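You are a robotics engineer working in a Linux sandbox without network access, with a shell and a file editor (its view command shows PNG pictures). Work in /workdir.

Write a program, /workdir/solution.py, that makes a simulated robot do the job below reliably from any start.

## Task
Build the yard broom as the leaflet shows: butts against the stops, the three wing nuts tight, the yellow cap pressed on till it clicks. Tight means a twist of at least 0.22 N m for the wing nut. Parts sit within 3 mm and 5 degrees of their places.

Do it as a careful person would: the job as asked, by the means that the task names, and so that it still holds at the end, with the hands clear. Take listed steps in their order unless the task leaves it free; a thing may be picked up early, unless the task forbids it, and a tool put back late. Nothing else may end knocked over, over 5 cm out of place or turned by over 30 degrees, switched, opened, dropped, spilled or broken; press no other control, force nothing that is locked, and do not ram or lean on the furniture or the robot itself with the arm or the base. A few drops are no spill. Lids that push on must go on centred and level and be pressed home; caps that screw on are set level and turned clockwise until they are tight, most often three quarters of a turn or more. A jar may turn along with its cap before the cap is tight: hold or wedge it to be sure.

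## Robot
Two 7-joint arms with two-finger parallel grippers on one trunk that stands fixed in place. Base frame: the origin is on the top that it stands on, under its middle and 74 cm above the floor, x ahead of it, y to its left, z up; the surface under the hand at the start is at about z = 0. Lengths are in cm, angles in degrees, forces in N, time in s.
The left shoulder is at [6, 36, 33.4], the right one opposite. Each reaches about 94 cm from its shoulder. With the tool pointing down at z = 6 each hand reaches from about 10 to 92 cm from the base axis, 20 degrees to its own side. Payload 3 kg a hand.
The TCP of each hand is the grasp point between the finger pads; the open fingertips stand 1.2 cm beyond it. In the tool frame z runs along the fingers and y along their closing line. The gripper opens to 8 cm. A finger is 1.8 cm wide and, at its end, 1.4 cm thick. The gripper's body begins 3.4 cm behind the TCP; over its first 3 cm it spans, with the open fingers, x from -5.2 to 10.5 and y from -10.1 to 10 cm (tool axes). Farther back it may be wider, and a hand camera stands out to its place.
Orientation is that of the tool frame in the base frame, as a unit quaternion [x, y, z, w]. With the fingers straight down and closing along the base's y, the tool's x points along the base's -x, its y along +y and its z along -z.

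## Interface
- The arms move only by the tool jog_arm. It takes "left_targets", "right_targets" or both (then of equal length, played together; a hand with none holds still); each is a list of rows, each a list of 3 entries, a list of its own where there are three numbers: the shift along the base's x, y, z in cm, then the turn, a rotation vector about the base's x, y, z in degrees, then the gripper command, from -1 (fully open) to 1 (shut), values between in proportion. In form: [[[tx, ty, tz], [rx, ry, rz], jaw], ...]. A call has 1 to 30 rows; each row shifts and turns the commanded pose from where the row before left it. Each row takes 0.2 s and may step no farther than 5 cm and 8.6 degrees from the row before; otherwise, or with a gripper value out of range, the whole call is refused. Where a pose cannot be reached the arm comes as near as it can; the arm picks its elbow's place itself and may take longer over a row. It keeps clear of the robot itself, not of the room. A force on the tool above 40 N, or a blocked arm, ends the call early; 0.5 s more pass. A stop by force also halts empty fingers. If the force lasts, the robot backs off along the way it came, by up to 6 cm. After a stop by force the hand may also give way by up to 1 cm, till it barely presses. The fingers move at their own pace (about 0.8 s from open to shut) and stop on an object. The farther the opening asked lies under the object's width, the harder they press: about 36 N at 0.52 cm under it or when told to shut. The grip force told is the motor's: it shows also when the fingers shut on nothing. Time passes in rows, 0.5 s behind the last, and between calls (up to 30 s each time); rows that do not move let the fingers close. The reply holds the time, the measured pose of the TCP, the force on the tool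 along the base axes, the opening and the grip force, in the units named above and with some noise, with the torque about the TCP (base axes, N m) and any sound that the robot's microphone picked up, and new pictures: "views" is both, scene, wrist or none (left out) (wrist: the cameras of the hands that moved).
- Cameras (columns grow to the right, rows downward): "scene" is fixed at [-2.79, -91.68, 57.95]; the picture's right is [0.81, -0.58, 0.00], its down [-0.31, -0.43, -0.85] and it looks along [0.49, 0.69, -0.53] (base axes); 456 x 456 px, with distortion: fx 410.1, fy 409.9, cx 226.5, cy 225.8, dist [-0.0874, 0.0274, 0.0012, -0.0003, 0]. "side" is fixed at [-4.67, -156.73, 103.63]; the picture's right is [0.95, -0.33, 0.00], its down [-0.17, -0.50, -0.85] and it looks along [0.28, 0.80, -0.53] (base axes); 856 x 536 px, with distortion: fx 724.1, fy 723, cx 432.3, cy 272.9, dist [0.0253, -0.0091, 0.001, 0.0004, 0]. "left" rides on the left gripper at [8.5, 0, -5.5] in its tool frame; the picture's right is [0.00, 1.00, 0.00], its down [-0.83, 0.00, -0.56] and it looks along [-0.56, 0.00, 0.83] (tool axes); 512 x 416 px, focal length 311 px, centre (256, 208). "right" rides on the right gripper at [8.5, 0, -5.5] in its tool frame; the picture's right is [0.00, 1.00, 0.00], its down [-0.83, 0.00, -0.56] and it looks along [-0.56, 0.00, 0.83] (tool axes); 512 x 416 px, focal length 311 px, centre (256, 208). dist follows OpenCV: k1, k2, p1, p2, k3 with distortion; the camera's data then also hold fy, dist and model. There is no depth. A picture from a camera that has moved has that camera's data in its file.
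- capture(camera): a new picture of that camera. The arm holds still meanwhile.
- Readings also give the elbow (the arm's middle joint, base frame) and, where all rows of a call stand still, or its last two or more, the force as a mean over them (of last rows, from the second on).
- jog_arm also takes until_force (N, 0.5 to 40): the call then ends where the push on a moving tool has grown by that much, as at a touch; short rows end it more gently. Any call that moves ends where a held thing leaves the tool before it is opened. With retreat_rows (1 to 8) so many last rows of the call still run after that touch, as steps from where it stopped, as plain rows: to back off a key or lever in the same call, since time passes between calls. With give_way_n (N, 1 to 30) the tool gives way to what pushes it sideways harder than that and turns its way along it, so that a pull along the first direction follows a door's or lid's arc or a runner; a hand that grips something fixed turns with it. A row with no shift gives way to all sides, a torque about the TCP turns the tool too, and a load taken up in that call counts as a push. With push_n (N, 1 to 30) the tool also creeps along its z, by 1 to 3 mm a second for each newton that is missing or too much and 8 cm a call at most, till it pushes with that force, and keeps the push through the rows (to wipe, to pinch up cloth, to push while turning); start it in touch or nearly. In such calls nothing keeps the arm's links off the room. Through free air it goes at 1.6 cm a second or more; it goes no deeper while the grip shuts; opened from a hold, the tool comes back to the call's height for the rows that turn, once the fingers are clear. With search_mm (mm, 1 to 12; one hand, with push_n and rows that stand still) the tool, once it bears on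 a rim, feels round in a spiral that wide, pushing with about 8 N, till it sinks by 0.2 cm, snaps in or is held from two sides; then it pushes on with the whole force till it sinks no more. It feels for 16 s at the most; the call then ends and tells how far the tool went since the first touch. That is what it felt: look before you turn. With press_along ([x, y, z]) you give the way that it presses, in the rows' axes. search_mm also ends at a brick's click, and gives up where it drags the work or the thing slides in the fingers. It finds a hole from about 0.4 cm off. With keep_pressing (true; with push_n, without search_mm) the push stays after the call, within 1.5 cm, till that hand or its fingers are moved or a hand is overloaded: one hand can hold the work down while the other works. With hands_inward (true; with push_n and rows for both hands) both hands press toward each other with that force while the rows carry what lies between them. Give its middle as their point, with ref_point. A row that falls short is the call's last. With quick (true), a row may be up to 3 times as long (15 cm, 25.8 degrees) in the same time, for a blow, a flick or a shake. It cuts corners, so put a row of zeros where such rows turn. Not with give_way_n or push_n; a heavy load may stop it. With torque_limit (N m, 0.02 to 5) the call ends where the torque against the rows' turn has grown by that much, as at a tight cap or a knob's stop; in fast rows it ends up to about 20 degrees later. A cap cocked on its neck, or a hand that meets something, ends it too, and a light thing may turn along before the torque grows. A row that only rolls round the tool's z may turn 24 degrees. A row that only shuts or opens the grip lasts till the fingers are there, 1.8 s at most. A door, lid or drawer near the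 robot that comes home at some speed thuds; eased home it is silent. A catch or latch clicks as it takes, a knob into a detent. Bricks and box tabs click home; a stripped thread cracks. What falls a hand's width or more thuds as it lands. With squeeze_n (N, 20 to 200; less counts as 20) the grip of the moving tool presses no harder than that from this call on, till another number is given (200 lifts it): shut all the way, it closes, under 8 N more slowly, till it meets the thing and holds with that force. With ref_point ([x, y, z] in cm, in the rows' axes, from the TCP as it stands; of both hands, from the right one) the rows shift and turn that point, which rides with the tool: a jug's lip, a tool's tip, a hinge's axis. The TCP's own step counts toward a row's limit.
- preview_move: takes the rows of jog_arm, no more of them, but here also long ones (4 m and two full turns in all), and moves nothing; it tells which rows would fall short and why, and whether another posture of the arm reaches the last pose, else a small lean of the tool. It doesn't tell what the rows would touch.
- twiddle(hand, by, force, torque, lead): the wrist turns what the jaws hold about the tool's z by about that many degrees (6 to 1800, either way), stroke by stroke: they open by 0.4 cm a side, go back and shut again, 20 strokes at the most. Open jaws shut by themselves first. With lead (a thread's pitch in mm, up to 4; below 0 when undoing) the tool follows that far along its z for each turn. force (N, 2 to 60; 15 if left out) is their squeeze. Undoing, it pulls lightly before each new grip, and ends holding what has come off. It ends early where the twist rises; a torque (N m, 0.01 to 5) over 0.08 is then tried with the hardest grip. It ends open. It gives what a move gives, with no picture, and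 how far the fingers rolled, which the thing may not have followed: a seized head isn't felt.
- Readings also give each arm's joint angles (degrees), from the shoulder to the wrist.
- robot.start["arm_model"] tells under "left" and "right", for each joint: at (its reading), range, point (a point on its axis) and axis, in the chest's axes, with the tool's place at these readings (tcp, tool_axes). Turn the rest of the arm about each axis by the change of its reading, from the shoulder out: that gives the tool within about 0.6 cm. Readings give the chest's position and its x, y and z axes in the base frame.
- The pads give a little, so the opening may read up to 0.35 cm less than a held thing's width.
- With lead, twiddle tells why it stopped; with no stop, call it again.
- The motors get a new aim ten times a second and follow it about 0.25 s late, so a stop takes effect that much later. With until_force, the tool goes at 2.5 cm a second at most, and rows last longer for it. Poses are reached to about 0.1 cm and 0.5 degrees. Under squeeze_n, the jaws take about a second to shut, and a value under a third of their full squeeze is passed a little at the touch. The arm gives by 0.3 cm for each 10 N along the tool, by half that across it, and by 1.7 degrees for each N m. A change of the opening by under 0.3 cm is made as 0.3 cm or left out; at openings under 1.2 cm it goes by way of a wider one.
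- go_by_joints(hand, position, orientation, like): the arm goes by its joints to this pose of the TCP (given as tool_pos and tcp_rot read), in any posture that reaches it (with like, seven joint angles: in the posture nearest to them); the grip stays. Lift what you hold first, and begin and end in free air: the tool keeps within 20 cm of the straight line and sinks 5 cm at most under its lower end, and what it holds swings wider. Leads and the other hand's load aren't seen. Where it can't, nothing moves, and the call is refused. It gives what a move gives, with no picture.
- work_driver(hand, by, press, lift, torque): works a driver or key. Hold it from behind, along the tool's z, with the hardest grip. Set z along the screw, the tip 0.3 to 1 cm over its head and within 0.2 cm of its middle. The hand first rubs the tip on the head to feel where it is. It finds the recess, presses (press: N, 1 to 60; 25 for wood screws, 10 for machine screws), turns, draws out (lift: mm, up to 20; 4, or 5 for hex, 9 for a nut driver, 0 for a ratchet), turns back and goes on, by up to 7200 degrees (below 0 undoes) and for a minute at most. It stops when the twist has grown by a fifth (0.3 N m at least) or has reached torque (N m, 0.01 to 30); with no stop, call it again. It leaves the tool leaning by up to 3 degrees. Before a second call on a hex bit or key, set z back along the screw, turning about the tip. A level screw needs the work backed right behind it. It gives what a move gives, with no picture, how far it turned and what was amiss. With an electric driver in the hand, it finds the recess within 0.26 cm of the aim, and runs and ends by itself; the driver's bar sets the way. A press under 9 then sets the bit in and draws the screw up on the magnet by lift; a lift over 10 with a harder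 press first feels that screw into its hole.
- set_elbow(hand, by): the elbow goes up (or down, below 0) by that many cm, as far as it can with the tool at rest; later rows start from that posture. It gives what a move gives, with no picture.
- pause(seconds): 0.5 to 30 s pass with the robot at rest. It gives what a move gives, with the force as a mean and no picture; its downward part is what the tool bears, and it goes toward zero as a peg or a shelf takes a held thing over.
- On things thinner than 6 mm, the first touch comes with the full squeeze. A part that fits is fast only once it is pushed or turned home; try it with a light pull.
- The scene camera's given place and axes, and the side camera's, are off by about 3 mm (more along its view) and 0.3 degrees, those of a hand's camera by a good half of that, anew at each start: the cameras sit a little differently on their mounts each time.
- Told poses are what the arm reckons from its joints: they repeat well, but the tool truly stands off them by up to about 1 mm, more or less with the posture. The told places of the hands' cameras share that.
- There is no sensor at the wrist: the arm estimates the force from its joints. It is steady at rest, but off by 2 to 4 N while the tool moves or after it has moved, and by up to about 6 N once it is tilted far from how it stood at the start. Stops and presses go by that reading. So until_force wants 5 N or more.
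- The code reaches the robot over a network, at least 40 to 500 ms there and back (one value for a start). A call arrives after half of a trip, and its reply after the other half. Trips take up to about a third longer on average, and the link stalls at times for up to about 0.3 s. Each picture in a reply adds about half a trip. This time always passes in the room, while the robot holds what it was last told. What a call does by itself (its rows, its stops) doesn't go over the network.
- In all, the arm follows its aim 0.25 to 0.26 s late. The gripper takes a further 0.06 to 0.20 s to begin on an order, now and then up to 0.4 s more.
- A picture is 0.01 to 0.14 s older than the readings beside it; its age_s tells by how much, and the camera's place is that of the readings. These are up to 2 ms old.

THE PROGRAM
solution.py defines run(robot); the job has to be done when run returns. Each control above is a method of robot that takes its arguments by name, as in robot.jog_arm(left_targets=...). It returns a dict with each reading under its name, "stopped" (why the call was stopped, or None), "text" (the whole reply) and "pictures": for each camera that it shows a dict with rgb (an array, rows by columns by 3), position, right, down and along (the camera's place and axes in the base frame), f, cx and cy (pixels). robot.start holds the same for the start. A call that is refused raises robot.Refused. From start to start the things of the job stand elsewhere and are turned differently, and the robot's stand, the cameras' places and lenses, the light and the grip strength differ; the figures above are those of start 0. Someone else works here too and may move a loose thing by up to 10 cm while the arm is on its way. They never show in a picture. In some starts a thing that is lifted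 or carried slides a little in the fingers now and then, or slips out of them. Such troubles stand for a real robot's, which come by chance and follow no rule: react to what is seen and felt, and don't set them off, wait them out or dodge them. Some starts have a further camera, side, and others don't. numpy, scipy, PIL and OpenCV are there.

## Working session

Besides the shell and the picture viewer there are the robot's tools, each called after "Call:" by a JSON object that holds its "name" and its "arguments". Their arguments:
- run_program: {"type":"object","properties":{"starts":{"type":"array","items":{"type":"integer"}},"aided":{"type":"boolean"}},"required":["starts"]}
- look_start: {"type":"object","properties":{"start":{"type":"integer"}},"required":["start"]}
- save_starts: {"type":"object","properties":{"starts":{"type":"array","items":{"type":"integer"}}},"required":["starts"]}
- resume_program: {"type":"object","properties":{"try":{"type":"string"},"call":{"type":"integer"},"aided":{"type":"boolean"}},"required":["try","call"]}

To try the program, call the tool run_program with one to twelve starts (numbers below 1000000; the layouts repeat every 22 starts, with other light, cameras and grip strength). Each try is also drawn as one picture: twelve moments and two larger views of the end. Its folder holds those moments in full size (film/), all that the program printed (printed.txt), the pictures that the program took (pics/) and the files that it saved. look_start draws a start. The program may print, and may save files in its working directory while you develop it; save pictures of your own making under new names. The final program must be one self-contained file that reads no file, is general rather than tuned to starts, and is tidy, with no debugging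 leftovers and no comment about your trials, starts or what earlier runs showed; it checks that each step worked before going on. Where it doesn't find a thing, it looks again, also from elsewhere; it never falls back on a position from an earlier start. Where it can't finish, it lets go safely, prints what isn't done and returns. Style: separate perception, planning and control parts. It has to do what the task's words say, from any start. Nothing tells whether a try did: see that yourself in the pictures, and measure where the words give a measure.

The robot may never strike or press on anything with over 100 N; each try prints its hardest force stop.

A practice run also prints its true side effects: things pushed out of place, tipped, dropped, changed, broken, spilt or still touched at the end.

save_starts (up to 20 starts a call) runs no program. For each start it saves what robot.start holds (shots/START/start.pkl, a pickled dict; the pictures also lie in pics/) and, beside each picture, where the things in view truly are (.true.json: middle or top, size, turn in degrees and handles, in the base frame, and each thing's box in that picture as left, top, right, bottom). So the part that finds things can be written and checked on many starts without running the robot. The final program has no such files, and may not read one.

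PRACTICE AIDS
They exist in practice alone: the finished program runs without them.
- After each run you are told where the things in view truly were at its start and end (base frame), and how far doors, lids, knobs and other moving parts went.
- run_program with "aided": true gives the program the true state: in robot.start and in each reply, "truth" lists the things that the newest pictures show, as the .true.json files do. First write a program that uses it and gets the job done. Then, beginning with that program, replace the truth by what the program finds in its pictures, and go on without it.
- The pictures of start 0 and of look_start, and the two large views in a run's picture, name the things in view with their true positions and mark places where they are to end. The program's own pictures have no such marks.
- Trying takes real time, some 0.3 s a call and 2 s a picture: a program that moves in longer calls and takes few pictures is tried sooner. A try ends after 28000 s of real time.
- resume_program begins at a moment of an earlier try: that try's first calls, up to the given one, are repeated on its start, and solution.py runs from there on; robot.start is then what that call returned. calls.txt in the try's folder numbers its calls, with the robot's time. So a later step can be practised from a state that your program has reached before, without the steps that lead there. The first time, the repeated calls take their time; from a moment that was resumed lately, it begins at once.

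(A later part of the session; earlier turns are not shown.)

```bash
cd /workdir && cat src/p40*
```

```text
# ======================================================================================
# Planning. A stance is a tool pose as six numbers: x, y, z, yaw, pitch and roll.
# ======================================================================================

Solid = namedtuple("Solid", "low high pad", defaults=[0.0])
Kind = namedtuple("Kind", "name solids shape find grasps rest seats", defaults=[None] * 5)
# A grasp: the tool's pose in the thing's axes, the width between the fingers and their opening
# before. An exact one is fit for assembly. The hand first looks from peek farther on the camera's
# side, and it sets the thing down with the pitch put, which may tip the thing over. With touch,
# the fingertips go on down till they meet what the thing lies on. Shut fingers drag a thing.
Grasp = namedtuple("Grasp", "tool width opening cost exact peek put touch", defaults=[0.0, False, 0.0, 0.0, False])
# A transfer takes a thing to a target on the table or, with a seat, into the broom.
Transfer = namedtuple("Transfer", "thing arm grasp target seat", defaults=[None])

GRID = np.array(list(itertools.product(*map(np.arange, *TABLE))))
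FINGERTIP = 1.2
LIFT, HOVER = 3.0, 7.0
NUT_GRIP, WING_CLEARANCE = FINGERTIP + 0.35, 4.6
# How far the plans keep an arm from the rest of the robot: as a rule, and where nothing else will do.
CAUTION, DARING = 1.5, -1.5
LAST_RESORT = 30
MOST_MOVES, MOST_TROUBLES = 60, 10


class Thing:
    """Something on the table. Once it is in the broom it has a seat: its pose in the shell's axes.

    Some parts have yet to be brought home after that.
    """

    def __init__(self, kind, pose):
        self.kind, self.pose, self.seat, self.lost = kind, pose, None, False
        self.home, self.half_turns = False, 0

    @property
    def middle(self):
        return self.pose(middle_of(self.kind))

    @property
    def body(self):
        return moved(self.pose, balls(self.kind.solids))


def grid_cells(spots):
    """The numbers of the points of GRID that lie nearest to these spots."""
    size = np.int32(TABLE[1] - TABLE[0])
    return np.clip(np.int32(np.round(spots - TABLE[0])), 0, size - 1) @ (size[1], 1)


def corners(solid):
    return np.array(list(itertools.product(*zip(np.subtract(solid.low, solid.pad), np.add(solid.high, solid.pad)))))


def balls(solids, spacing=1.5):
    """Rows of x, y, z and radius that fill these solids."""
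    return np.array([(*point, solid.pad) for solid in solids for point in itertools.product(
        *(np.linspace(a, b, int(np.ceil((b - a) / spacing)) + 1) for a, b in zip(solid.low, solid.high)))])


def middle_of(kind):
    return np.mean([np.add(solid.low, solid.high) / 2 for solid in kind.solids], axis=0)


def lowest(body):
    return np.min(body[:, 2] - body[:, 3])


def moved(pose, body):
    return np.column_stack([pose(body[:, :3]), body[:, 3]])


@functools.lru_cache(maxsize=None)
def gripper_balls(opening):
    inner = opening / 2
    fingers = [Solid((-0.9, min(side * a, side * b), z0), (0.9, max(side * a, side * b), z1)) for side in (1, -1)
               for a, b, z0, z1 in ((inner, inner + 1.4, -0.6, FINGERTIP), (inner + 0.3, inner + 2.3, -3.4, -1.8))]
    housing = [Solid((-1.6, -8.6, -8.9), (1.6, 8.6, -4.9), 1.5), Solid((-5.2, -1.8, -8.5), (-5.2, 1.8, -4.5)),
               Solid((9.23, 0, -6.58), (9.23, 0, -6.58), 1.85), Solid((4, 0, -9), (8, 0, -9), 1.2),
               Solid((0, 0, -22), (0, 0, -14), 6.0)]
    return np.vstack([balls(fingers, 1.0), balls(housing, 2.0)])


def gap_between(body, other):
    """The least distance between two sets of balls."""
    a, b = body.reshape(-1, 1, 4), other.reshape(1, -1, 4)
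    return np.min(np.linalg.norm(a[..., :3] - b[..., :3], axis=-1) - a[..., 3] - b[..., 3])


class Obstacles:
    """The solids of some things."""

    def __init__(self, things):
        pairs = [(thing, solid) for thing in things for solid in thing.kind.solids]
        self.things = [thing for thing, _ in pairs]
        self.axes = np.array([thing.pose.R for thing in self.things]).reshape(-1, 3, 3)
        self.centres = np.array([t.pose(np.add(s.low, s.high) / 2) for t, s in pairs]).reshape(-1, 3)
        self.halves = np.array([np.subtract(s.high, s.low) / 2 for _, s in pairs]).reshape(-1, 3)
        self.pads = np.array([solid.pad for _, solid in pairs])
        self.spans = np.einsum("nij,nj->ni", np.abs(self.axes), self.halves) + self.pads[:, None]

    def clearances(self, spots, z=1.5):
        """How far each of these spots, at this height over the table, is from the nearest solid."""
        points = np.column_stack([spots[:, :2], np.full(len(spots), z)])
        local = np.einsum("pnj,njk->pnk", points[:, None] - self.centres, self.axes)
        return np.min(np.linalg.norm(np.maximum(np.abs(local) - self.halves, 0), axis=-1) - self.pads, axis=1)

    def gaps(self, body, reach):
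        """How near these balls come to each solid, counted up to reach; below zero they are in it."""
        span = body[:, 3].max() + reach
        low, high = body[:, :3].min(0) - span, body[:, :3].max(0) + span
        gaps = np.full(len(self.things), float(reach))
        for n in np.flatnonzero(np.all((self.centres + self.spans > low) & (self.centres - self.spans < high), 1)):
            beyond = np.abs((body[:, :3] - self.centres[n]) @ self.axes[n]) - self.halves[n]
            outside = np.maximum(beyond, 0)
            distances = np.sqrt(np.einsum("ij,ij->i", outside, outside))
            if not distances.all():
                distances += np.minimum(beyond.max(1), 0)
            gaps[n] = min(np.min(distances - body[:, 3]) - self.pads[n], reach)
        return gaps

    def near(self, body, margin):
        """The things that come nearer to these balls than the margin."""
        return list(dict.fromkeys(self.things[n] for n in np.flatnonzero(self.gaps(body, margin) < margin)))

    def arm_gaps(self, arm, stances):
        """How deep an arm's links go into each solid. The robot keeps clear of itself."""
        return self.gaps(arm.links(stances), 0.0) * [thing.kind not in (ARM_BASE, POLE) for thing in self.things]

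    def pin(self, body):
        """Whether anything lies on top of these balls."""
        return np.any(self.gaps(body + (0, 0, 1.2, 0), 0.0) < self.gaps(body, 0.0) - 0.5)


def stance_axes(stances):
    return Rotation.from_euler("ZYX", stances[..., 3:] * (1, -1, 1), degrees=True).as_matrix() * (-1, 1, -1)


def stance_pose(stance):
    return Pose(stance[:3], stance_axes(stance))


def raised(stance, by):
    return stance + (0, 0, by, 0, 0, 0)


def backed(stance, by, aside=0.0):
    """The stance drawn back along the tool, and shifted toward the camera's side."""
    return stance + np.r_[stance_axes(stance) @ (aside, 0, -by), 0, 0, 0]


def between(a, b, step, angle):
    """The stances that lead evenly from a to b in steps no longer than these, b among them."""
    change = b - a
    count = max(np.linalg.norm(change[:3]) / step, (np.hypot(*change[3:5]) + abs(change[5])) / angle, 1)
    return np.linspace(a, b, int(np.ceil(count - 1e-9)) + 1)[1:]


class Arm:
    """What one arm can reach with its elbow up."""
    UPPER, FORE, WRIST, HAND, LEAST_STRETCH = 32.66, 39.28, 8.8, 20.7, 20.8
    HAND_BULK = np.array([(0, 0, -1, 2.6), (9.2, 0, -6.6, 1.0), (0, -7, -6.9, 2.3), (0, 7, -6.9, 2.3), (0, 0, -6.9, 2.3),
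                          (0, 0, -14, 5.5), (0, 0, -20.7, 4.9)])

    def __init__(self, side, model, chest):
        self.side = side
        self.shoulder = np.add(chest, model["point"][0])
        self.sense = -np.sign(model["axis"][0][2])
        self.mid_roll = np.mean(model["range"][6]) * self.sense
        self.half_roll = np.ptp(model["range"][6]) / 2
        self.parking, self.wall = None, abs(self.shoulder[1]) + 15.0

    @property
    def cramped(self):
        """Whether the elbow can get to the wall on the left. Till that has been seen, it counts as near."""
        return self.wall - self.shoulder[1] < 42

    def stance(self, pose):
        """The stance of a tool pose, with the yaw that lies in the range of the last joint."""
        yaw, pitch, roll = Rotation.from_matrix(pose.R * (-1, 1, -1)).as_euler("ZYX", degrees=True)
        middle = self.mid_yaw(pose.p)
        return np.array([*pose.p, middle + wrap(yaw - middle), -pitch, roll])

    def posture(self, stances):
        """Per stance: the tool's axes, the level way outward, the way from wrist to hand, the wrist, the forearm's slope."""
        stances = np.atleast_2d(stances)
        axes = stance_axes(stances)
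        along = axes[:, :, 2]
        hub = stances[:, :3] - self.HAND * along - self.shoulder
        outward = unit(hub * (1, 1, 0))
        offset = unit(outward - np.sum(outward * along, 1, keepdims=True) * along)
        wrist = hub - self.WRIST * offset
        stretch = np.linalg.norm(wrist, axis=1)
        bend = np.arccos(np.clip((self.FORE ** 2 + stretch ** 2 - self.UPPER ** 2) / (2 * self.FORE * stretch), -1, 1))
        return axes, outward, offset, wrist, np.arcsin(wrist[:, 2] / stretch) - bend

    def mid_yaw(self, point):
        """The tool's yaw at this point with the last joint in the middle of its range."""
        return heading(point - self.shoulder) + self.mid_roll

    def ease(self, stances):
        return self.eases(stances).min()

    def eases(self, stances):
        """How far each of these stances is from the arm's limits; below zero it is out of reach.

        A tool that leans sideways counts as a limit, for it makes the elbow swing out.
        """
        axes, outward, offset, wrist, slope = self.posture(stances)
        along, stretch = axes[:, :, 2], np.linalg.norm(wrist, axis=1)
        flex = np.degrees(slope - np.arctan2(np.sum(outward * along, 1), -along[:, 2])) + 77.9
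        aside = np.degrees(np.arcsin(np.abs(np.sum(np.cross(outward, EZ) * along, 1))))
        roll = np.degrees(np.arctan2(np.sum(offset * axes[:, :, 1], 1), -np.sum(offset * axes[:, :, 0], 1)))
        return np.min([stretch - self.LEAST_STRETCH, 69.5 - stretch, np.sum(wrist * outward, 1) - 11.0,
                       (flex + 22.0 - 1.5 * aside) / 2, (21.5 - aside) / 3,
                       (self.half_roll - 6.0 - 0.6 * aside - np.abs(wrap(-roll - self.mid_roll))) / 4], axis=0)

    def comfort(self, points):
        """How far within its reach each of these points on the table lies, for a tool that points down."""
        own, other = (np.linalg.norm((points - self.shoulder * (1, side, 1))[..., :2], axis=-1) for side in (1, -1))
        return np.min([own - self.LEAST_STRETCH - 9.5, 75.0 - own, other - 24.0], axis=0)

    def forearm(self, stances):
        """Per stance: the tool's axes, the level way outward, and five points from the wrist to the elbow."""
        axes, outward, _, wrist, slope = self.posture(stances)
        along = np.cos(slope)[:, None] * outward + np.sin(slope)[:, None] * EZ
        return axes, outward, (self.shoulder + wrist)[:, None] - np.linspace(0, self.FORE, 5)[:, None] * along[:, None]

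    def links(self, stances):
        """Balls that fill the wrist and the forearm at these stances, with room for the elbow to drift."""
        _, outward, points = self.forearm(stances)
        centres = np.vstack([points + aside * np.cross(outward, EZ)[:, None] for aside in (-5.5, 5.5)]).reshape(-1, 3)
        return np.column_stack([centres, np.tile(np.linspace(7.0, 10.0, 5), len(centres) // 5)])

    def bulk(self, stances):
        """Per stance, balls from the fingers to the elbow, as wide as the robot keeps its other parts from them."""
        axes, _, points = self.forearm(stances)
        hand = self.HAND_BULK[:, :3] @ axes.transpose(0, 2, 1) + np.atleast_2d(stances)[:, None, :3]
        radii = np.tile(np.r_[self.HAND_BULK[:, 3], 8.5, 8, 8, 8, 8.8], (len(hand), 1))
        return np.dstack([np.hstack([hand, points]), radii])

    def barrier(self, stance):
        """Balls round all that the other arm must keep from while this one is at a stance."""
        bulk, = self.bulk(stance)
        return np.vstack([bulk, [(*self.shoulder + share * (bulk[-1, :3] - self.shoulder), 11.3) for share in (0.33, 0.66)],
                          [(*self.shoulder[:2], z, radius) for z, radius in ((3, 12), (11, 12), (self.shoulder[2], 14.3))],
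                          [(-0.6, 0, z, 6.0) for z in (2, 10)]])

    def passes(self, stances, barrier, margin):
        return gap_between(self.bulk(stances), barrier) > margin

    def squared(self, stance, joints):
        """Joint angles near these that put the elbow in the upright plane through shoulder and hand."""
        outward = heading(self.posture(stance)[1][0])
        return [-self.sense * outward, joints[1], 0.0, joints[3], 0.0, joints[5], self.sense * (stance[3] - outward)]


def lowest_corner(pitch):
    """How far the lower corner of a fingertip lies under the TCP."""
    return FINGERTIP * np.cos(np.radians(pitch)) + 0.9 * abs(np.sin(np.radians(pitch)))


def leaning(x, tips, pitches, width, opening, cost, exact=False, peek=0.0):
    """Grasps across a thing's x axis, the fingertips at the height tips; they lean where an upright hand has no room."""
    return [Grasp(tool_pose((x, 0, tips + lowest_corner(pitch)), yaw, pitch), width, opening, cost + abs(pitch) / 10,
                  exact, peek, pitch) for pitch in pitches for yaw in (0, 180)]


def shell_grasps(pose):
    """By the walls of the handle's channel or, where those are out of reach, by a stud."""
    return (leaning(2.3, SHELL_FLOOR + 0.12, [0], 3.34, 5.0, 0, True)
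            + [grasp for x in (2.5, 5.9) for grasp in leaning(x, SHELL_FLOOR + 0.08, (-18, -10, 10, 18), 3.34, 5.0, 2 * x, True)]
            + [Grasp(tool_pose(stud + (STOP_TOP + 0.2 + FINGERTIP) * EZ, yaw), 2 * STUD_RADIUS, 2.4, LAST_RESORT)
               for stud in STUDS[:2] for yaw in (0, 180)])


def cover_grasps(pose):
    """By the knob; the exact ones bring a hole into the camera's view."""
    return [Grasp(tool_pose((KNOB_X, y, COVER_THICK + 0.15 + FINGERTIP), yaw), KNOB_WIDTH, 3.8, 0, y * yaw < 0, 2.0)
            for y in (0, 2.9, -2.9) for yaw in (90, -90)]


def bar_grasps(pose):
    """The exact ones bring a hole into the camera's view. On top of other things, the fingers go as deep as they can."""
    depth = min(BAR_THICK + 0.4, pose.p[2] - 0.03)
    return [Grasp(tool_pose((0, y, FINGERTIP - deep), yaw), 2 * BAR_HALF[0], 4.2, cost + max(abs(y) - 3, 0),
                  y * yaw < 0 and abs(y) < 3, 2.0, touch=deep < BAR_THICK + 0.2)
            for y in (0, 2.9, -2.9, 5.5, -5.5) for yaw in (90, -90) for deep, cost in ((depth, 0), (0.0, LAST_RESORT))]


def bundle_grasps(pose):
    """The exact ones have the tie in the camera's view."""
    upright = [Grasp(tool_pose((x, 0, FINGERTIP - 0.6), yaw), width, width + 1.3, abs(x - 17) / 2,
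                     yaw == 0 and 12 < x < 17, max(x - 5, 0) * (yaw == 0 and x < 17))
               for x, width in ((16, 2.1), (13.5, 2.0), (22, 2.3), (28, 2.6), (7.5, 1.8), (3, 1.8)) for yaw in (0, 180)]
< truncated lines 297-723 >
....kind not in (GRIP, CAP) and not is_level(pose) or thing.kind in (GRIP, CAP) and abs(pose.R[2, 0]) > 0.09
        if exact and askew or obstacles.pin(moved(pose, balls(thing.kind.solids))):
            return []
        grasps = [grasp._replace(peek=grasp.peek * exact) for grasp in thing.kind.grasps(pose)
                  if grasp.cost < under and (grasp.exact or not exact)]
        return [(arm, grasp) for grasp in grasps for arm in self.arms
                if self.allows(arm, pose @ grasp.tool, grasp.opening, obstacles, grasp.peek)
                and not obstacles.near(moved(pose @ grasp.tool, gripper_balls(round(grasp.width, 1))), 0.0)]

    def effort(self, way):
        """What a transfer costs: a poor grasp, much turning, a strained arm."""
        start, goal = (way.arm.stance(end @ way.grasp.tool) for end in (way.thing.pose, way.target))
        return way.grasp.cost + abs(goal[3] - start[3]) / 60 - min(way.arm.ease([start, goal]), 6.0)

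    def fittings(self, thing, picks, seats):
        """The transfers by which these picks go on into these seats."""
        fixed = Obstacles(self.fixtures)
        arms = self.turners(seats[0]) if thing.kind is NUT else self.team()[:1] if thing.kind in (GRIP, CAP) else self.arms
        return (Transfer(thing, arm, grasp, self.site @ seat, seat) for arm, grasp in picks if arm in arms
                for seat in seats if self.allows(arm, self.site @ seat @ grasp.tool, grasp.opening, fixed))

    def fitters(self, thing, seats):
        """The arms that can put a thing in one of these seats."""
        grasps = [grasp for grasp in thing.kind.grasps(self.site @ seats[0]) if grasp.exact]
        return [arm for arm in self.arms if any(self.fittings(thing, [(arm, grasp) for grasp in grasps], seats))]

    def deliveries(self, thing, seats):
        """The ways to bring a thing to one of these seats, best first."""
        return sorted(self.fittings(thing, self.picks(thing, thing.pose, exact=True), seats), key=self.effort)

    def parkings(self, thing, picks, takers):
        """Ways to set a thing down clear of all else and of the broom, best within reach of one of the takers."""
        others = self.obstacles(thing)
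        room = np.min([others.clearances(GRID) - 1.6, Obstacles(self.rooms(thing.kind)).clearances(GRID) - 2.0,
                       GRID[:, 0] - 12.0, 78.0 - GRID[:, 0]], axis=0)
        spots = GRID[(room > 0) & np.all(GRID % 2 == 0, axis=1)]
        spots = np.column_stack([spots, np.zeros(len(spots))])
        reach = np.max([arm.comfort(spots) for arm in takers], axis=0)
        base = np.linalg.norm(spots - thing.middle, axis=1) / 10 - np.minimum(reach, 0) * 2 - np.minimum(reach, 8) / 3
        body, choices = balls(thing.kind.solids, 2.5), []
        for number, (arm, grasp) in enumerate(picks[:12]):
            for spin in range(-180, 180, 15):
                tool = tool_pose((0, 0, 0), arm.stance(thing.pose @ grasp.tool)[3] + spin, grasp.put)
                target = tool @ grasp.tool.inv()
                height = 0.08 - min(lowest(moved(target, body)), -lowest_corner(grasp.put))
                target = target.shifted(height * EZ - target(middle_of(thing.kind)) * (1, 1, 0))
                tool, footprint = target @ grasp.tool, moved(target, body)
                need = footprint[:, 3] + 6.0 * (footprint[:, 2] > 6)
                spare = np.min(room[grid_cells(spots[:, None, :2] + footprint[:, :2])] - need, axis=1)
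                free = spots[spare > 0]
                if not len(free):
                    continue
                stances = arm.stance(tool) + np.column_stack([free, np.zeros_like(free)])
                ease = np.minimum(arm.eases(stances), arm.eases(raised(stances, LIFT)))
                costs = ((base - np.minimum(spare, 2.5))[spare > 0] + grasp.cost + number / 4 + abs(spin) / 60
                         - np.minimum(ease, 4) / 2 + 1000 * (ease <= 0))
                for rank in range(8):
                    best = np.argmin(costs)
                    if costs[best] < 500:
                        choices.append((costs[best] + rank, arm, grasp, target.shifted(free[best])))
                    costs[np.linalg.norm(free - free[best], axis=1) < 5.0] += 1000
        for _, arm, grasp, target in sorted(choices, key=lambda choice: choice[0]):
            if self.allows(arm, target @ grasp.tool, grasp.opening, others):
                yield Transfer(thing, arm, grasp, target)

    def side_step(self, thing, seats=None):
        """A move of a thing to where it can be fitted from, or at least nearer to that; None if there is none.

        Without seats it must go in any case, and any place will do from which it can be taken again.
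        """
        wanted, rooms = seats or self.free_seats(thing.kind), self.rooms(thing.kind)
        takers = self.fitters(thing, wanted) or self.arms
        picks = sorted(self.picks(thing, thing.pose), key=lambda pick: self.effort(Transfer(thing, *pick, thing.pose)))

        def merit(pose):
            if any(self.fittings(thing, self.picks(thing, pose, exact=True, also=rooms), wanted)):
                return 3
            arms = [arm for arm, _ in self.picks(thing, pose, also=rooms, under=LAST_RESORT)]
            return bool(arms) + any(arm in takers for arm in arms)

        best = (merit(thing.pose) if seats else 0, None)
        for count, way in enumerate(itertools.islice(self.parkings(thing, picks, takers) if picks else (), 150)):
            best = max(best, (merit(thing.kind.rest(way.target)), way), key=lambda choice: choice[0])
            if best[0] == 3 or best[1] and (count > 60 or way.grasp.cost >= LAST_RESORT and best[0] == 2):
                break
        return best[1]

    def drag(self, thing):
        """A pull of a thing, under the shut fingers, to where it can be taken or has more room; None if there is none."""
        others, body, middle = self.obstacles(thing), thing.body, thing.middle
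        gaps = others.gaps(body, 2.0)
        top = np.max((body[:, 2] + body[:, 3])[np.linalg.norm((body[:, :3] - middle)[:, :2], axis=1) < 1.6])
        tools = [tool_pose((*middle[:2], top), yaw, pitch) @ Pose((-0.9 * np.sign(pitch), aside, -FINGERTIP))
                 for aside in (0, 0.8, -0.8) for pitch in (0, -20, 20) for yaw in thing.pose.yaw + np.arange(90, 450, 30)]
        touches = [(arm, tool) for tool in tools for arm in self.arms if self.allows(arm, tool, 0.0, others)]
        merits = []
        for yaw, length in itertools.product(thing.pose.yaw + np.arange(0, 360, 30), (2.0, 4.0, 7.0)) if touches else ():
            shift = length * level(yaw)
            steps = [body + (*share * shift, 0) for share in np.linspace(0.2, 1, 5)]
            if np.all(others.gaps(np.vstack(steps), 2.0) > np.minimum(gaps, 0.2) - 0.15):
                costs = [grasp.cost for _, grasp in self.picks(thing, thing.pose.shifted(shift))]
                merits.append((np.sum(others.gaps(steps[-1], 2.0) - gaps) + 10 - min(costs, default=60) / 6 - length / 5, shift))
        for merit, shift in sorted(merits, key=lambda choice: -choice[0]):
            for arm, tool in touches[:24] if merit > 0 else ():
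                if all(self.allows(arm, tool.shifted(share * shift), 0.0, others) for share in (0.5, 1)):
                    return Transfer(thing, arm, Grasp(thing.pose.inv() @ tool, 0.0, 0.0, touch=True), thing.pose.shifted(shift))

    def make_way(self, things, seats=None):
        """A side step of one of these things or, failing that, of a thing that keeps the hands from one; at last a drag."""
        blockers = (other for thing in things for other in self.parts if other is not thing and not other.seat
                    and len(self.picks(thing, thing.pose, without=[other])) > len(self.picks(thing, thing.pose)))
        stuck = [thing for thing in things if self.dragging and not self.picks(thing, thing.pose)]
        neighbours = (other for thing in stuck for other in self.in_the_way(thing.body, 2.0) if other is not thing)
        for way in itertools.chain((self.side_step(thing, seats) for thing in things), map(self.side_step, blockers),
                                   map(self.drag, itertools.chain(stuck, neighbours))):
            if way:
                return way
        raise Trouble(f"the {things[0].kind.name} cannot be moved")

    def next_bundle(self):
        """A move toward filling the groove that has least in its way, best with a bundle that is in the way."""
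        body = balls(BUNDLE.solids)
        blocked = {seat: self.in_the_way(moved(self.site @ seat, body), 2.0) for seat in self.free_seats(BUNDLE)}
        seat = min(blocked, key=lambda s: len(blocked[s]) - 0.9 * any(thing.kind is BUNDLE for thing in blocked[s]))
        bundles = sorted([thing for thing in blocked[seat] if thing.kind is BUNDLE] or self.loose(BUNDLE),
                         key=lambda bundle: -sum(bundle in things for things in blocked.values()))
        if any(thing is not bundles[0] for thing in blocked[seat]):
            return self.make_way([t for t in blocked[seat] if t.kind is not BUNDLE] or bundles[::-1])
        ways = (way for bundle in bundles for way in self.deliveries(bundle, [seat]))
        return next(ways, None) or self.make_way(bundles, [seat])

    def hemmed_in(self):
        """The parts that can be taken now, but not once the broom has grown beside them."""
        for thing in self.parts:
            rooms = self.rooms(thing.kind) if thing.kind in (WASHER, NUT, GRIP, CAP) else self.rooms(SHELL)
            if (thing.kind is not SHELL and Obstacles(rooms).near(thing.body, 10.0) and self.picks(thing, thing.pose)
                    and not self.picks(thing, thing.pose, also=rooms)):
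                yield thing

    def next_part(self, kind, room):
        """A move toward filling the seat of this kind that the fewest loose parts can get to."""
        blockers = [t for t in self.in_the_way(moved(self.site, balls(room.solids)), 1.0) if t.kind is not kind]
        if blockers:
            return self.make_way(blockers)
        if kind is SHELL:
            for way in filter(None, map(self.side_step, self.hemmed_in())):
                return way
        groups = [list(seats) for _, seats in itertools.groupby(self.free_seats(kind), lambda seat: tuple(seat.p))]
        seats, ways = min(((seats, [way for thing in self.loose(kind) for way in self.deliveries(thing, seats)])
                           for seats in groups), key=lambda choice: len({way.thing for way in choice[1]}))
        if not ways:
            return self.make_way(self.loose(kind), seats)
        return min(ways, key=self.effort)

    def next_move(self):
        """The transfer that the job calls for next; None when all is fitted. The means grow bolder till there is one."""
        for self.caution, self.dragging in ((CAUTION, False), (DARING, False), (DARING, True)):
            try:
                return self.plan_move()
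            except Trouble:
                if self.dragging:
                    self.refused.clear()
                    raise

    def plan_move(self):
        """A standing grip is laid down early, lest it be knocked over; else the leaflet sets the order."""
        grip = self.one(GRIP)
        if is_upright(grip.pose, 0) and self.picks(grip, grip.pose, under=LAST_RESORT):
            way = self.side_step(grip)
            if way and way.grasp.cost < LAST_RESORT:
                return way
        for kind, _, room in STEPS:
            if self.loose(kind):
                return self.next_bundle() if kind is BUNDLE else self.next_part(kind, room)
        return None

    def routes(self, arm, start, goal, opening, load, obstacles, barrier):
        """Ways from one stance to another, clear of the obstacles and the other arm: up, across, by a hub if need be, down.

        A way may come as near to a thing as its ends do.
        """
        bodies = ([] if load is None else [load]) + [gripper_balls(round(opening, 1))]
        first_gap, last_gap = (gap_between(arm.bulk(end), barrier) - 0.3 for end in (start, goal))
        leeway = min(CAUTION, first_gap, max(last_gap, DARING - 1.0))
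        margins = [np.minimum(obstacles.gaps(moved(stance_pose(start), body), 0.9),
                              np.maximum(obstacles.gaps(moved(stance_pose(goal), body), 0.9), 0.1)) - 0.1 for body in bodies]
        arm_margins = obstacles.arm_gaps(arm, start) * 1.1

        def clear(stances):
            stances = np.vstack([stances[:1]] + [between(a, b, 2.5, 6.0) for a, b in zip(stances, stances[1:])])
            if (arm.ease(stances[1:]) < min(0.0, arm.ease(start) - 1.0) or not arm.passes(stances, barrier, leeway)
                    or np.any(obstacles.arm_gaps(arm, stances[1:]) < arm_margins)):
                return False
            axes = stance_axes(stances)
            for body, margin in zip(bodies, margins):
                points = (body[:, :3] @ axes.transpose(0, 2, 1) + stances[:, None, :3]).reshape(-1, 3)
                swept = np.column_stack([points, np.tile(body[:, 3], len(stances))])
                if (lowest(swept) < 0.5 or np.any(obstacles.gaps(swept, 0.9) < margin)
                        or body is load and gap_between(swept, barrier[:len(arm.HAND_BULK)]) < 2.0):
                    return False
            return True

        first, last = (end * (1, 1, 1, 1, 0, 0) for end in (start, goal))
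        crossings = [[start, goal], [start, first, last, goal]]
        for x, y in itertools.product(range(30, 62, 6), range(-48, 84, 8)):
            turns = [np.array([x, y, 0, yaw, 0, 0]) for yaw in (start[3], (start[3] + goal[3]) / 2, goal[3])]
            crossings += [[start, turns[1], goal], [start, *turns[::2], goal], [start, first, *turns[::2], last, goal]]
        choices = [(rise + 3 * len(way) + np.linalg.norm(np.diff(np.array(way)[:, :2], axis=0), axis=1).sum(), rise, way)
                   for way in crossings for rise in (0, 3, 7, 12, 20, 30)]
        for _, rise, way in sorted(choices, key=lambda choice: choice[0])[:400]:
            way = np.array(way)
            way[:, 2] = np.maximum(way[:, 2], min(start[2], goal[2]) + rise)
            if clear(way):
                yield [*way, goal]

    def lookouts(self):
        """Spots from over which the whole of the work's part of the table can be seen."""
        first, last = self.one(OTHER_WORK).pose.p[1] + 12, self.all(WALL)[-1].pose.p[1] - 18
        return np.array(list(itertools.product((30, 54), np.linspace(first, last, 5))))

    def viewpoints(self, arm, eye, near):
        """Stances that put the hand camera at this place, looking down; those like a given stance first."""
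        tools = [tool_pose(eye, near[3] + yaw, -20) @ Pose(-CAMERA_MOUNT.p) for yaw in range(0, 360, 20)]
        stances = [arm.stance(tool) for tool in tools if self.allows(arm, tool, 8.0, self.obstacles())]
        return sorted(stances, key=lambda s: abs(s[3] - near[3]) / 30 - min(arm.ease(s), 4.0))
```

```bash
cd /workdir && cat src/p00* src/p10* && cat dev/lg.sh dev/tl.py dev/show.py dev/refits.py && nproc && free -g && ls runs | tail -15
```

```text
"""Build the yard broom of the leaflet with two arms and their hand cameras.

Lengths are in cm, angles in degrees, forces in N. The file has five parts: the
shapes of the things, perception, planning, control, and the steps of the job.
"""
import contextlib
import copy
import functools
import itertools
from collections import namedtuple

import cv2
import numpy as np
from scipy import ndimage
from scipy.spatial.transform import Rotation

EX, EY, EZ = np.eye(3)


class Trouble(Exception):
    """A step did not work out; the message tells what was seen or felt."""


class NoWay(Trouble):
    """A hand cannot get to where it was sent, and has not set out."""


def unit(v):
    v = np.asarray(v, float)
    return v / np.maximum(np.linalg.norm(v, axis=-1, keepdims=True), 1e-12)


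def wrap(angle, period=360.0):
    return (angle + period / 2) % period - period / 2


def heading(v):
    return float(np.degrees(np.arctan2(v[1], v[0])))


def level(yaw):
    """The level unit vector with this heading."""
    return np.array([np.cos(np.radians(yaw)), np.sin(np.radians(yaw)), 0.0])


def turn(vector):
    """Rotation matrix of a rotation vector in degrees."""
    return cv2.Rodrigues(np.radians(np.asarray(vector, float)))[0]


def turn_vector(matrix):
    return np.degrees(Rotation.from_matrix(matrix).as_rotvec())


def swing(a, b):
    """Rotation matrix of the least turn that takes the unit vector a to b."""
    axis = np.cross(a, b)
    return turn(unit(axis) * np.degrees(np.arctan2(np.linalg.norm(axis), a @ b)))


class Pose:
    """A rigid motion: rotation matrix R, then shift p."""

    def __init__(self, p=(0, 0, 0), R=None):
        self.p = np.array(p, float)
        self.R = np.eye(3) if R is None else np.array(R, float)

    @staticmethod
    def flat(x, y, z, yaw):
        return Pose((x, y, z), turn(yaw * EZ))

    @property
    def yaw(self):
        return heading(self.R[:, 0])

    def __call__(self, points):
        return np.asarray(points, float) @ self.R.T + self.p

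    def __matmul__(self, other):
        return Pose(self(other.p), self.R @ other.R)

    def inv(self):
        return Pose(-self.R.T @ self.p, self.R.T)

    def shifted(self, shift):
        return Pose(self.p + shift, self.R)

    def varied(self, change):
        """The pose after a shift change[:3] and a turn change[3:], both in its own axes."""
        return self @ Pose(change[:3], turn(change[3:6]))


def tool_pose(p, yaw=0.0, pitch=0.0, roll=0.0):
    """Fingers down, the camera looking along yaw; pitch > 0 points the fingers that way too."""
    return Pose(p, turn(yaw * EZ) @ turn(-pitch * EY) @ turn(roll * EX) @ np.diag([-1.0, 1.0, -1.0]))


# ======================================================================================
# Shapes of the things. Each is a function of the eye's place, in the thing's own axes,
# and lists the edges that show from there. The named cue is stronger on an edge's left.
# ======================================================================================

Edge = namedtuple("Edge", "points tangents cue")

# Shell and cover: origin on the underside, x toward the handle.
OUTLINE = np.array([(-7.4, -12), (0.95, -12), (7.4, -2.33), (7.4, 2.33), (0.95, 12), (-7.4, 12)])
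STUDS = np.array([(-3.915, 10.61, 0), (-3.915, -10.61, 0), (4.195, 0, 0)])
SHELL_FLOOR, STUD_TOP, THREAD_START, STUD_RADIUS, HOLE_RADIUS = 0.6, 4.8, 4.05, 0.3, 0.35
FAN_CENTRE, FAN_STEP, STOP_RADIUS, STOP_THICK, STOP_TOP = 52.9, 2.37, 53.28, 0.53, 2.19
COVER_THICK, KNOB_X, KNOB_WIDTH, KNOB_TOP = 0.6, -3.915, 2.0, 2.2
# Clamp bar: origin on its top face, y along it. The tray's origin is its middle, x toward the bar.
BAR_HALF, BAR_THICK, BAR_ON_TRAY = (1.3, 11.8), 0.3, (2.94, 0.0, 2.3)
TRAY_HALF, TRAY_TOP = (4.8, 13.5), 0.8
WASHERS_ON_TRAY = [(-2.7, y, 1.9) for y in (1.5, 6.5, 11.5)]
WASHER_RADIUS, WASHER_THICK = 1.08, 0.2
# Bundle, handle, grip and cap: x along the axis, from the butt, the thick end or the mouth.
BUNDLE_LENGTH, BUTT_RADIUS, TIP_RADIUS, TIE, TIE_RADIUS = 35.0, 0.9, 1.5, (9.5, 11.3), 1.1
HANDLE_LENGTH, HANDLE_STEP, HANDLE_RADIUS, SPIGOT_RADIUS, HANDLE_HOLE = 33.0, 20.0, 1.2, 1.0, 3.1
GRIP_LENGTH, GRIP_RADIUS = 11.0, 1.47
CAP_BODY, CAP_LENGTH, CAP_RADIUS, CAP_DEPTH = 2.3, 4.3, 1.4, 2.0
# Wing nut: origin on its underside, z along the thread, the wings along x.
BOSS_RADIUS, BOSS_HEIGHT, WING_HALF = 0.7, 0.9, 0.14
WING = np.array([(0.7, 0.3), (1.12, 0.5), (1.7, 1.3), (1.65, 1.7), (1.45, 1.9), (1.2, 1.88), (0.87, 1.74),
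                 (0.56, 0.9)])
# The leaflet's board: origin at the middle of its foot, x away from the reader.
LEAFLET_HALF, LEAFLET_LEAN = 21.0, 58.0


def line(a, b, count, cue, margin=0.07):
    a, b = np.array(a, float), np.array(b, float)
    share = np.linspace(margin, 1 - margin, count)[:, None]
    return Edge(a + share * (b - a), np.tile(unit(b - a), (count, 1)), cue)


def arc(centre, radius, count, cue, start=0.0, end=360.0, e1=EX, e2=EY):
    angle = np.radians(start + (np.arange(count) + 0.5) / count * (end - start))[:, None]
    spoke = np.cos(angle) * e1 + np.sin(angle) * e2
    tangent = np.sign(end - start) * (np.cos(angle) * e2 - np.sin(angle) * e1)
    return Edge(np.asarray(centre) + radius * spoke, tangent, cue)


def polygon(corners, z, spacing, cue):
    """The sides of a level polygon whose corners run anticlockwise."""
    return [line((*a, z), (*b, z), max(3, int(np.linalg.norm(b - a) / spacing)), cue)
            for a, b in zip(corners, np.roll(corners, -1, axis=0))]


def rectangle(half_x, half_y, centre=(0, 0)):
    return np.array([(-1, -1), (1, -1), (1, 1), (-1, 1)]) * (half_x, half_y) + centre


def eye_axes(a, axis, eye):
    """Across the axis: the direction to the eye, the one at right angles, and the distance."""
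    toward = eye - a - axis * ((eye - a) @ axis)
    return unit(toward), np.cross(axis, unit(toward)), np.linalg.norm(toward)


def flanks(a, b, radius_a, radius_b, eye, count, cue):
    """The two outlines of a round rod from a to b."""
    a, b = np.array(a, float), np.array(b, float)
    near, side, distance = eye_axes(a, unit(b - a), eye)
    lean = min(radius_a / max(distance, 1e-6), 0.95)
    right, left = (lean * near + sign * np.sqrt(1 - lean ** 2) * side for sign in (1, -1))
    return [line(a + radius_a * right, b + radius_b * right, count, cue),
            line(b + radius_b * left, a + radius_a * left, count, cue)]


def rod_end(centre, outward, radius, eye, count, cue, spread=60.0):
    """The part of a rod's end that stands against the background."""
    centre = np.array(centre, float)
    near, side, _ = eye_axes(centre, outward, eye)
    if (eye - centre) @ outward > 0:
        return arc(centre, radius, count, cue, -spread, spread, -near, -side)
    return arc(centre, radius, count, cue, spread, -spread, near, side)


def stud_edges(eye, foot):
    edges = []
    for stud in STUDS:
        edges += flanks(stud + foot * EZ, stud + (STUD_TOP - 0.1) * EZ, STUD_RADIUS, STUD_RADIUS,
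                        eye, 5, "any")
        edges.append(arc(stud + STUD_TOP * EZ, 0.2, 8, "any"))
    return edges


def stud_shape(eye):
    """The end of one stud, from its top: its grey is warmer than the blue of the cover."""
    return (flanks(-1.1 * EZ, -0.1 * EZ, STUD_RADIUS, STUD_RADIUS, eye, 5, "warm")
            + [rod_end(-0.1 * EZ, EZ, STUD_RADIUS, eye, 12, "warm", 85)])


def ring_shape(eye):
    """The rim of a washer that lies on the cover."""
    return [arc((0, 0, 0), WASHER_RADIUS, 36, "blue", 360, 0)]


def shell_shape(eye):
    edges = polygon(OUTLINE, SHELL_FLOOR, 0.6, "blue")
    for radius in (STOP_RADIUS, STOP_RADIUS - STOP_THICK):
        edges.append(arc((FAN_CENTRE, 0, STOP_TOP), radius, 24, "any", 171, 189))
    for y in (-1.67, -1.29, 1.29, 1.67):
        edges.append(line((1.25, y, 1.88), (7.17, y, 1.88), 8, "any"))
    return edges + stud_edges(eye, 3.0)


def cover_shape(eye):
    holes = [arc(stud + COVER_THICK * EZ, HOLE_RADIUS, 12, "dark") for stud in STUDS]
    return polygon(OUTLINE, COVER_THICK, 0.6, "blue") + holes


def bar_shape(eye):
    holes = [arc((0, stud[1], 0), HOLE_RADIUS, 16, "any") for stud in STUDS[:2]]
    return polygon(rectangle(*BAR_HALF), 0.0, 0.35, "any") + holes


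def tray_shape(eye):
    """The three sides that the bar does not hide, and the bar."""
    sides = polygon(rectangle(*TRAY_HALF), TRAY_TOP, 0.4, "warm")
    return sides[:1] + sides[2:] + polygon(rectangle(*BAR_HALF, BAR_ON_TRAY[:2]), BAR_ON_TRAY[2], 0.8, "any")


def washer_shape(eye):
    return [arc(-0.05 * EZ, WASHER_RADIUS, 36, "any"), arc((0, 0, 0), 0.33, 16, "any")]


def bundle_shape(eye):
    """From close by, the stripes of the sticks drown all but the tie. Its ends are less exact than the butt."""
    start, end = TIE[0] * EX, TIE[1] * EX
    close = np.hypot(eye[1], eye[2]) < 8.0
    tie = (flanks(start, end, TIE_RADIUS, TIE_RADIUS, eye, 12 if close else 4, "green")
           + [rod_end(centre, outward, 1.0, eye, 12 if close else 3, "green", 45)
              for centre, outward in ((start, -EX), (end, EX))])
    if close:
        return tie
    return (tie + flanks((0, 0, 0), start, BUTT_RADIUS, BUTT_RADIUS, eye, 16, "warm")
            + flanks(end, BUNDLE_LENGTH * EX, BUTT_RADIUS, TIP_RADIUS - 0.05, eye, 30, "warm")
            + [rod_end((0, 0, 0), -EX, BUTT_RADIUS, eye, 20, "warm")])


def handle_shape(eye):
    step, end = HANDLE_STEP * EX, HANDLE_LENGTH * EX
    return (flanks((0, 0, 0), step, HANDLE_RADIUS, HANDLE_RADIUS, eye, 36, "warm")
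            + flanks(step, end, SPIGOT_RADIUS, SPIGOT_RADIUS, eye, 24, "warm")
            + [rod_end((0, 0, 0), -EX, HANDLE_RADIUS, eye, 8, "warm"),
               rod_end(end, EX, SPIGOT_RADIUS, eye, 8, "warm"),
               arc((HANDLE_HOLE, 0, HANDLE_RADIUS - 0.02), HOLE_RADIUS, 20, "dark")])


def spigot_shape(eye):
    """The end of the handle, which the grip leaves bare."""
    start, end = (HANDLE_LENGTH - CAP_DEPTH + 0.2) * EX, HANDLE_LENGTH * EX
    return flanks(start, end, SPIGOT_RADIUS, SPIGOT_RADIUS, eye, 14, "warm") + [rod_end(end, EX, SPIGOT_RADIUS, eye, 14, "warm")]


def grip_shape(eye):
    end = GRIP_LENGTH * EX
    return (flanks((0, 0, 0), end, GRIP_RADIUS, GRIP_RADIUS, eye, 24, "dark")
            + [rod_end((0, 0, 0), -EX, GRIP_RADIUS, eye, 12, "dark", 70),
               rod_end(end, EX, GRIP_RADIUS, eye, 12, "dark", 70)])


def cap_shape(eye):
    end = CAP_BODY * EX
    shoulder = rod_end(end, EX, CAP_RADIUS, eye, 12, "yellow", 85)
    beside_loop = np.r_[0:4, 8:12]
    return (flanks((0, 0, 0), end, CAP_RADIUS, CAP_RADIUS, eye, 10, "yellow")
            + [rod_end((0, 0, 0), -EX, CAP_RADIUS, eye, 16, "yellow", 75),
               Edge(shoulder.points[beside_loop], shoulder.tangents[beside_loop], "yellow")])


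def nut_shape(eye):
    top = BOSS_HEIGHT * EZ
    edges = flanks((0, 0, 0), top, BOSS_RADIUS, BOSS_RADIUS, eye, 4, "any")
    edges.append(rod_end((0, 0, 0), -EZ, BOSS_RADIUS, eye, 8, "any"))
    if unit(eye)[2] > 0.4:
        edges += [arc(top, BOSS_RADIUS, 20, "any"), arc(top, 0.36, 12, "any")]
    else:
        edges.append(rod_end(top, EZ, BOSS_RADIUS, eye, 6, "any", 45))
    for side in (1, -1):
        for (xa, za), (xb, zb) in zip(WING, WING[1:]):
            count = max(1, int(np.hypot(xb - xa, zb - za) / 0.16))
            rim_shows = unit(eye) @ unit((side * (zb - za), 0, xa - xb)) > 0.45
            for y in (WING_HALF, -WING_HALF) if rim_shows else (np.copysign(WING_HALF, eye[1]),):
                edges.append(line((side * xa, y, za), (side * xb, y, zb), count, "any", 0.5 / count))
    return edges


def leaflet_shape(eye):
    foot, up = LEAFLET_HALF * EY, 12.0 * (turn(-LEAFLET_LEAN * EY) @ EX)
    return [line(foot, -foot, 40, "light"), line(-foot, up - foot, 14, "light"),
            line(up + foot, foot, 14, "light")]


def pads_shape(opening):
    """The black finger pads as the hand's own camera sees them, in the tool's axes."""
    sides = [((0.85, 0.1, 0.942), (0.85, 0.8, 0.942), 8), ((0.896, 0.94, 0.8), (0.896, 0.94, -0.45), 14),
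             ((0.55, 0.842, -0.56), (-0.65, 0.842, -0.56), 10),
             ((-0.85, 0.75, -0.592), (-0.85, 0.15, -0.592), 8), ((-0.85, 0.006, -0.5), (-0.85, 0.006, -0.05), 6)]
    out, mirror = opening / 2 * EY, np.array([1, -1, 1])
    return ([line(b + out, a + out, count, "dark") for a, b, count in sides]
            + [line((a + out) * mirror, (b + out) * mirror, count, "dark") for a, b, count in sides])
#!/bin/bash
# lg.sh RUN START FROM TO [width]
sed -n "$3,$4p" /workdir/runs/$1*_start$2/log.txt | grep -v '^    \|\^\^\|~~\|^  File\|^Traceback\|^<run_path' | sed "s/{'views': 'wrist'}/V/; s/{'hand'.*//; s/{'until_force': \([0-9.]*\)}/U\1/; s/  */ /g; s/; another posture of the arm reaches the last pose/;AP/; s/the arm would meet/meet/" | sed "s/ {'hardest.*//; s/ {'stops so far.*//" | cut -c1-${5:-150}
import sys; sys.path.insert(0,'/workdir/dev')
from prog import *
import prog, pickle, glob, time
from vis import L, mont
np.set_printoptions(precision=3,suppress=True,linewidth=200)
def draw(view,items,sc=1,box=None,gain=1.0):
    im=np.clip(view.rgb*gain,0,255).astype(np.uint8)
    im[view.clear==0]//=2
    if sc!=1: im=cv2.resize(im,None,fx=sc,fy=sc,interpolation=cv2.INTER_CUBIC)
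    for k,(shape,pose) in enumerate(items):
        pts=gather(shape(pose.inv()(view.eye.p)))[0]
        for u,v in view.project(pose(pts)):
            if abs(u)<3000 and abs(v)<3000:
                if sc>1: cv2.circle(im,(int((u+.5)*sc),int((v+.5)*sc)),1,[(255,0,0),(0,255,0),(255,0,255)][k%3],-1)
                elif 0<=u<511 and 0<=v<415: im[int(v+.5),int(u+.5)]=[(255,0,0),(0,255,0),(255,0,255)][k%3]
    if box is not None:
        b=[max(int(x*sc),0) for x in box]; im=im[b[1]:b[3],b[0]:b[2]]
    return im
def around(view,p,r): 
    u,v=view.project(p); u=np.clip(u,r,512-r); v=np.clip(v,r,416-r); return (u-r,v-r,u+r,v+r)
def survey_views(run):
    Ps=[L(run,f'sv{k}') for k in range(8)]; cams={h:Camera() for h in('left','right')}
    for h in cams: calibrate(cams[h],[P for P in Ps if P['hand']==h],8.0)
    return [View(P,cams[P['hand']],8.0) for P in Ps]
RUNS=[f'005_start{s}' for s in (1,2,3,6,7,10,12,16)]
f=lambda p:f'({p.p[0]:.2f},{p.p[1]:.2f},{p.p[2]:.2f} y{p.yaw:.1f} t{np.degrees(np.arcsin(p.R[2,0])):.1f},{np.degrees(np.arcsin(np.clip(p.R[2,1],-1,1))):.1f})'
_c={}
def closeup(name,run='004_start0'):
    P=L(run,name); h=P['hand']
    if (run,h) not in _c:
        c=Camera(); calibrate(c,[pickle.load(open(f'/workdir/shots/{run.split("start")[1]}/start.pkl','rb'))['pictures'][h]],8.0); _c[run,h]=c
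    return View(P,_c[run,h],P['width'])
def V(run,n):
    run=sorted(glob.glob(f'/workdir/runs/{run}*'))[0]; P=pickle.load(open(f'{run}/v{n:04d}.pkl','rb'))
    c=Camera(); c.offset=Pose(*P['offset']); c.gains=P['gains']; v=View(P,c,P['width']); v.truth=P.get('truth'); return v
def raw(v,gain=1.0): return np.clip(v.rgb*gain,0,255).astype(np.uint8)
import sys; sys.path.insert(0,'/workdir/dev')
from tl import *
ims=[]
for n in sys.argv[2:]:
    im=raw(V(sys.argv[1],int(n))).copy(); cv2.putText(im,n,(5,20),0,0.7,(255,255,0),2); ims.append(im)
mont(ims,min(len(ims),3 if len(ims)!=4 else 2))
"""Yield (run, view number, kind, pose before, pose after, share) from the logs."""
import re,glob
from tl import *
def pp(m):
    x,y,z,yaw,a,b=map(float,m)
    X=np.cos(np.radians(a))*level(yaw)+np.sin(np.radians(a))*EZ
    if abs(a)>89: return standing((x,y,z))
    Y0=level(yaw+90); Z0=np.cross(X,Y0); s=np.clip(np.sin(np.radians(b))/Z0[2],-1,1); Y=np.sqrt(1-s*s)*Y0+s*Z0
    return Pose((x,y,z),np.column_stack([X,Y,np.cross(X,Y)]))
P=r'\((\S+),(\S+),(\S+) y(\S+) t(\S+),(\S+)\)'
def refits(pattern,kind):
    for f in sorted(glob.glob(f'/workdir/runs/{pattern}/log.txt')):
        n=None
        for l in open(f):
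            if "'views': 'wrist'" in l: n=int(l.split()[0][1:])
            m=re.match(rf'refit {kind} {P} -> {P} (\S+)',l)
            if m: g=m.groups(); yield f.split('/')[-2],n,pp(g[:6]),pp(g[6:12]),float(g[12])
2
               total        used        free      shared  buff/cache   available
Mem:               3           0           3           0           0           3
Swap:              0           0           0
038_start7
039_start1
039_start16
040_start34
040_start35
040_start36
040_start37
040_start38
040_start39
040_start40
040_start41
040_start42
040_start43
040_start44
040_start45
```

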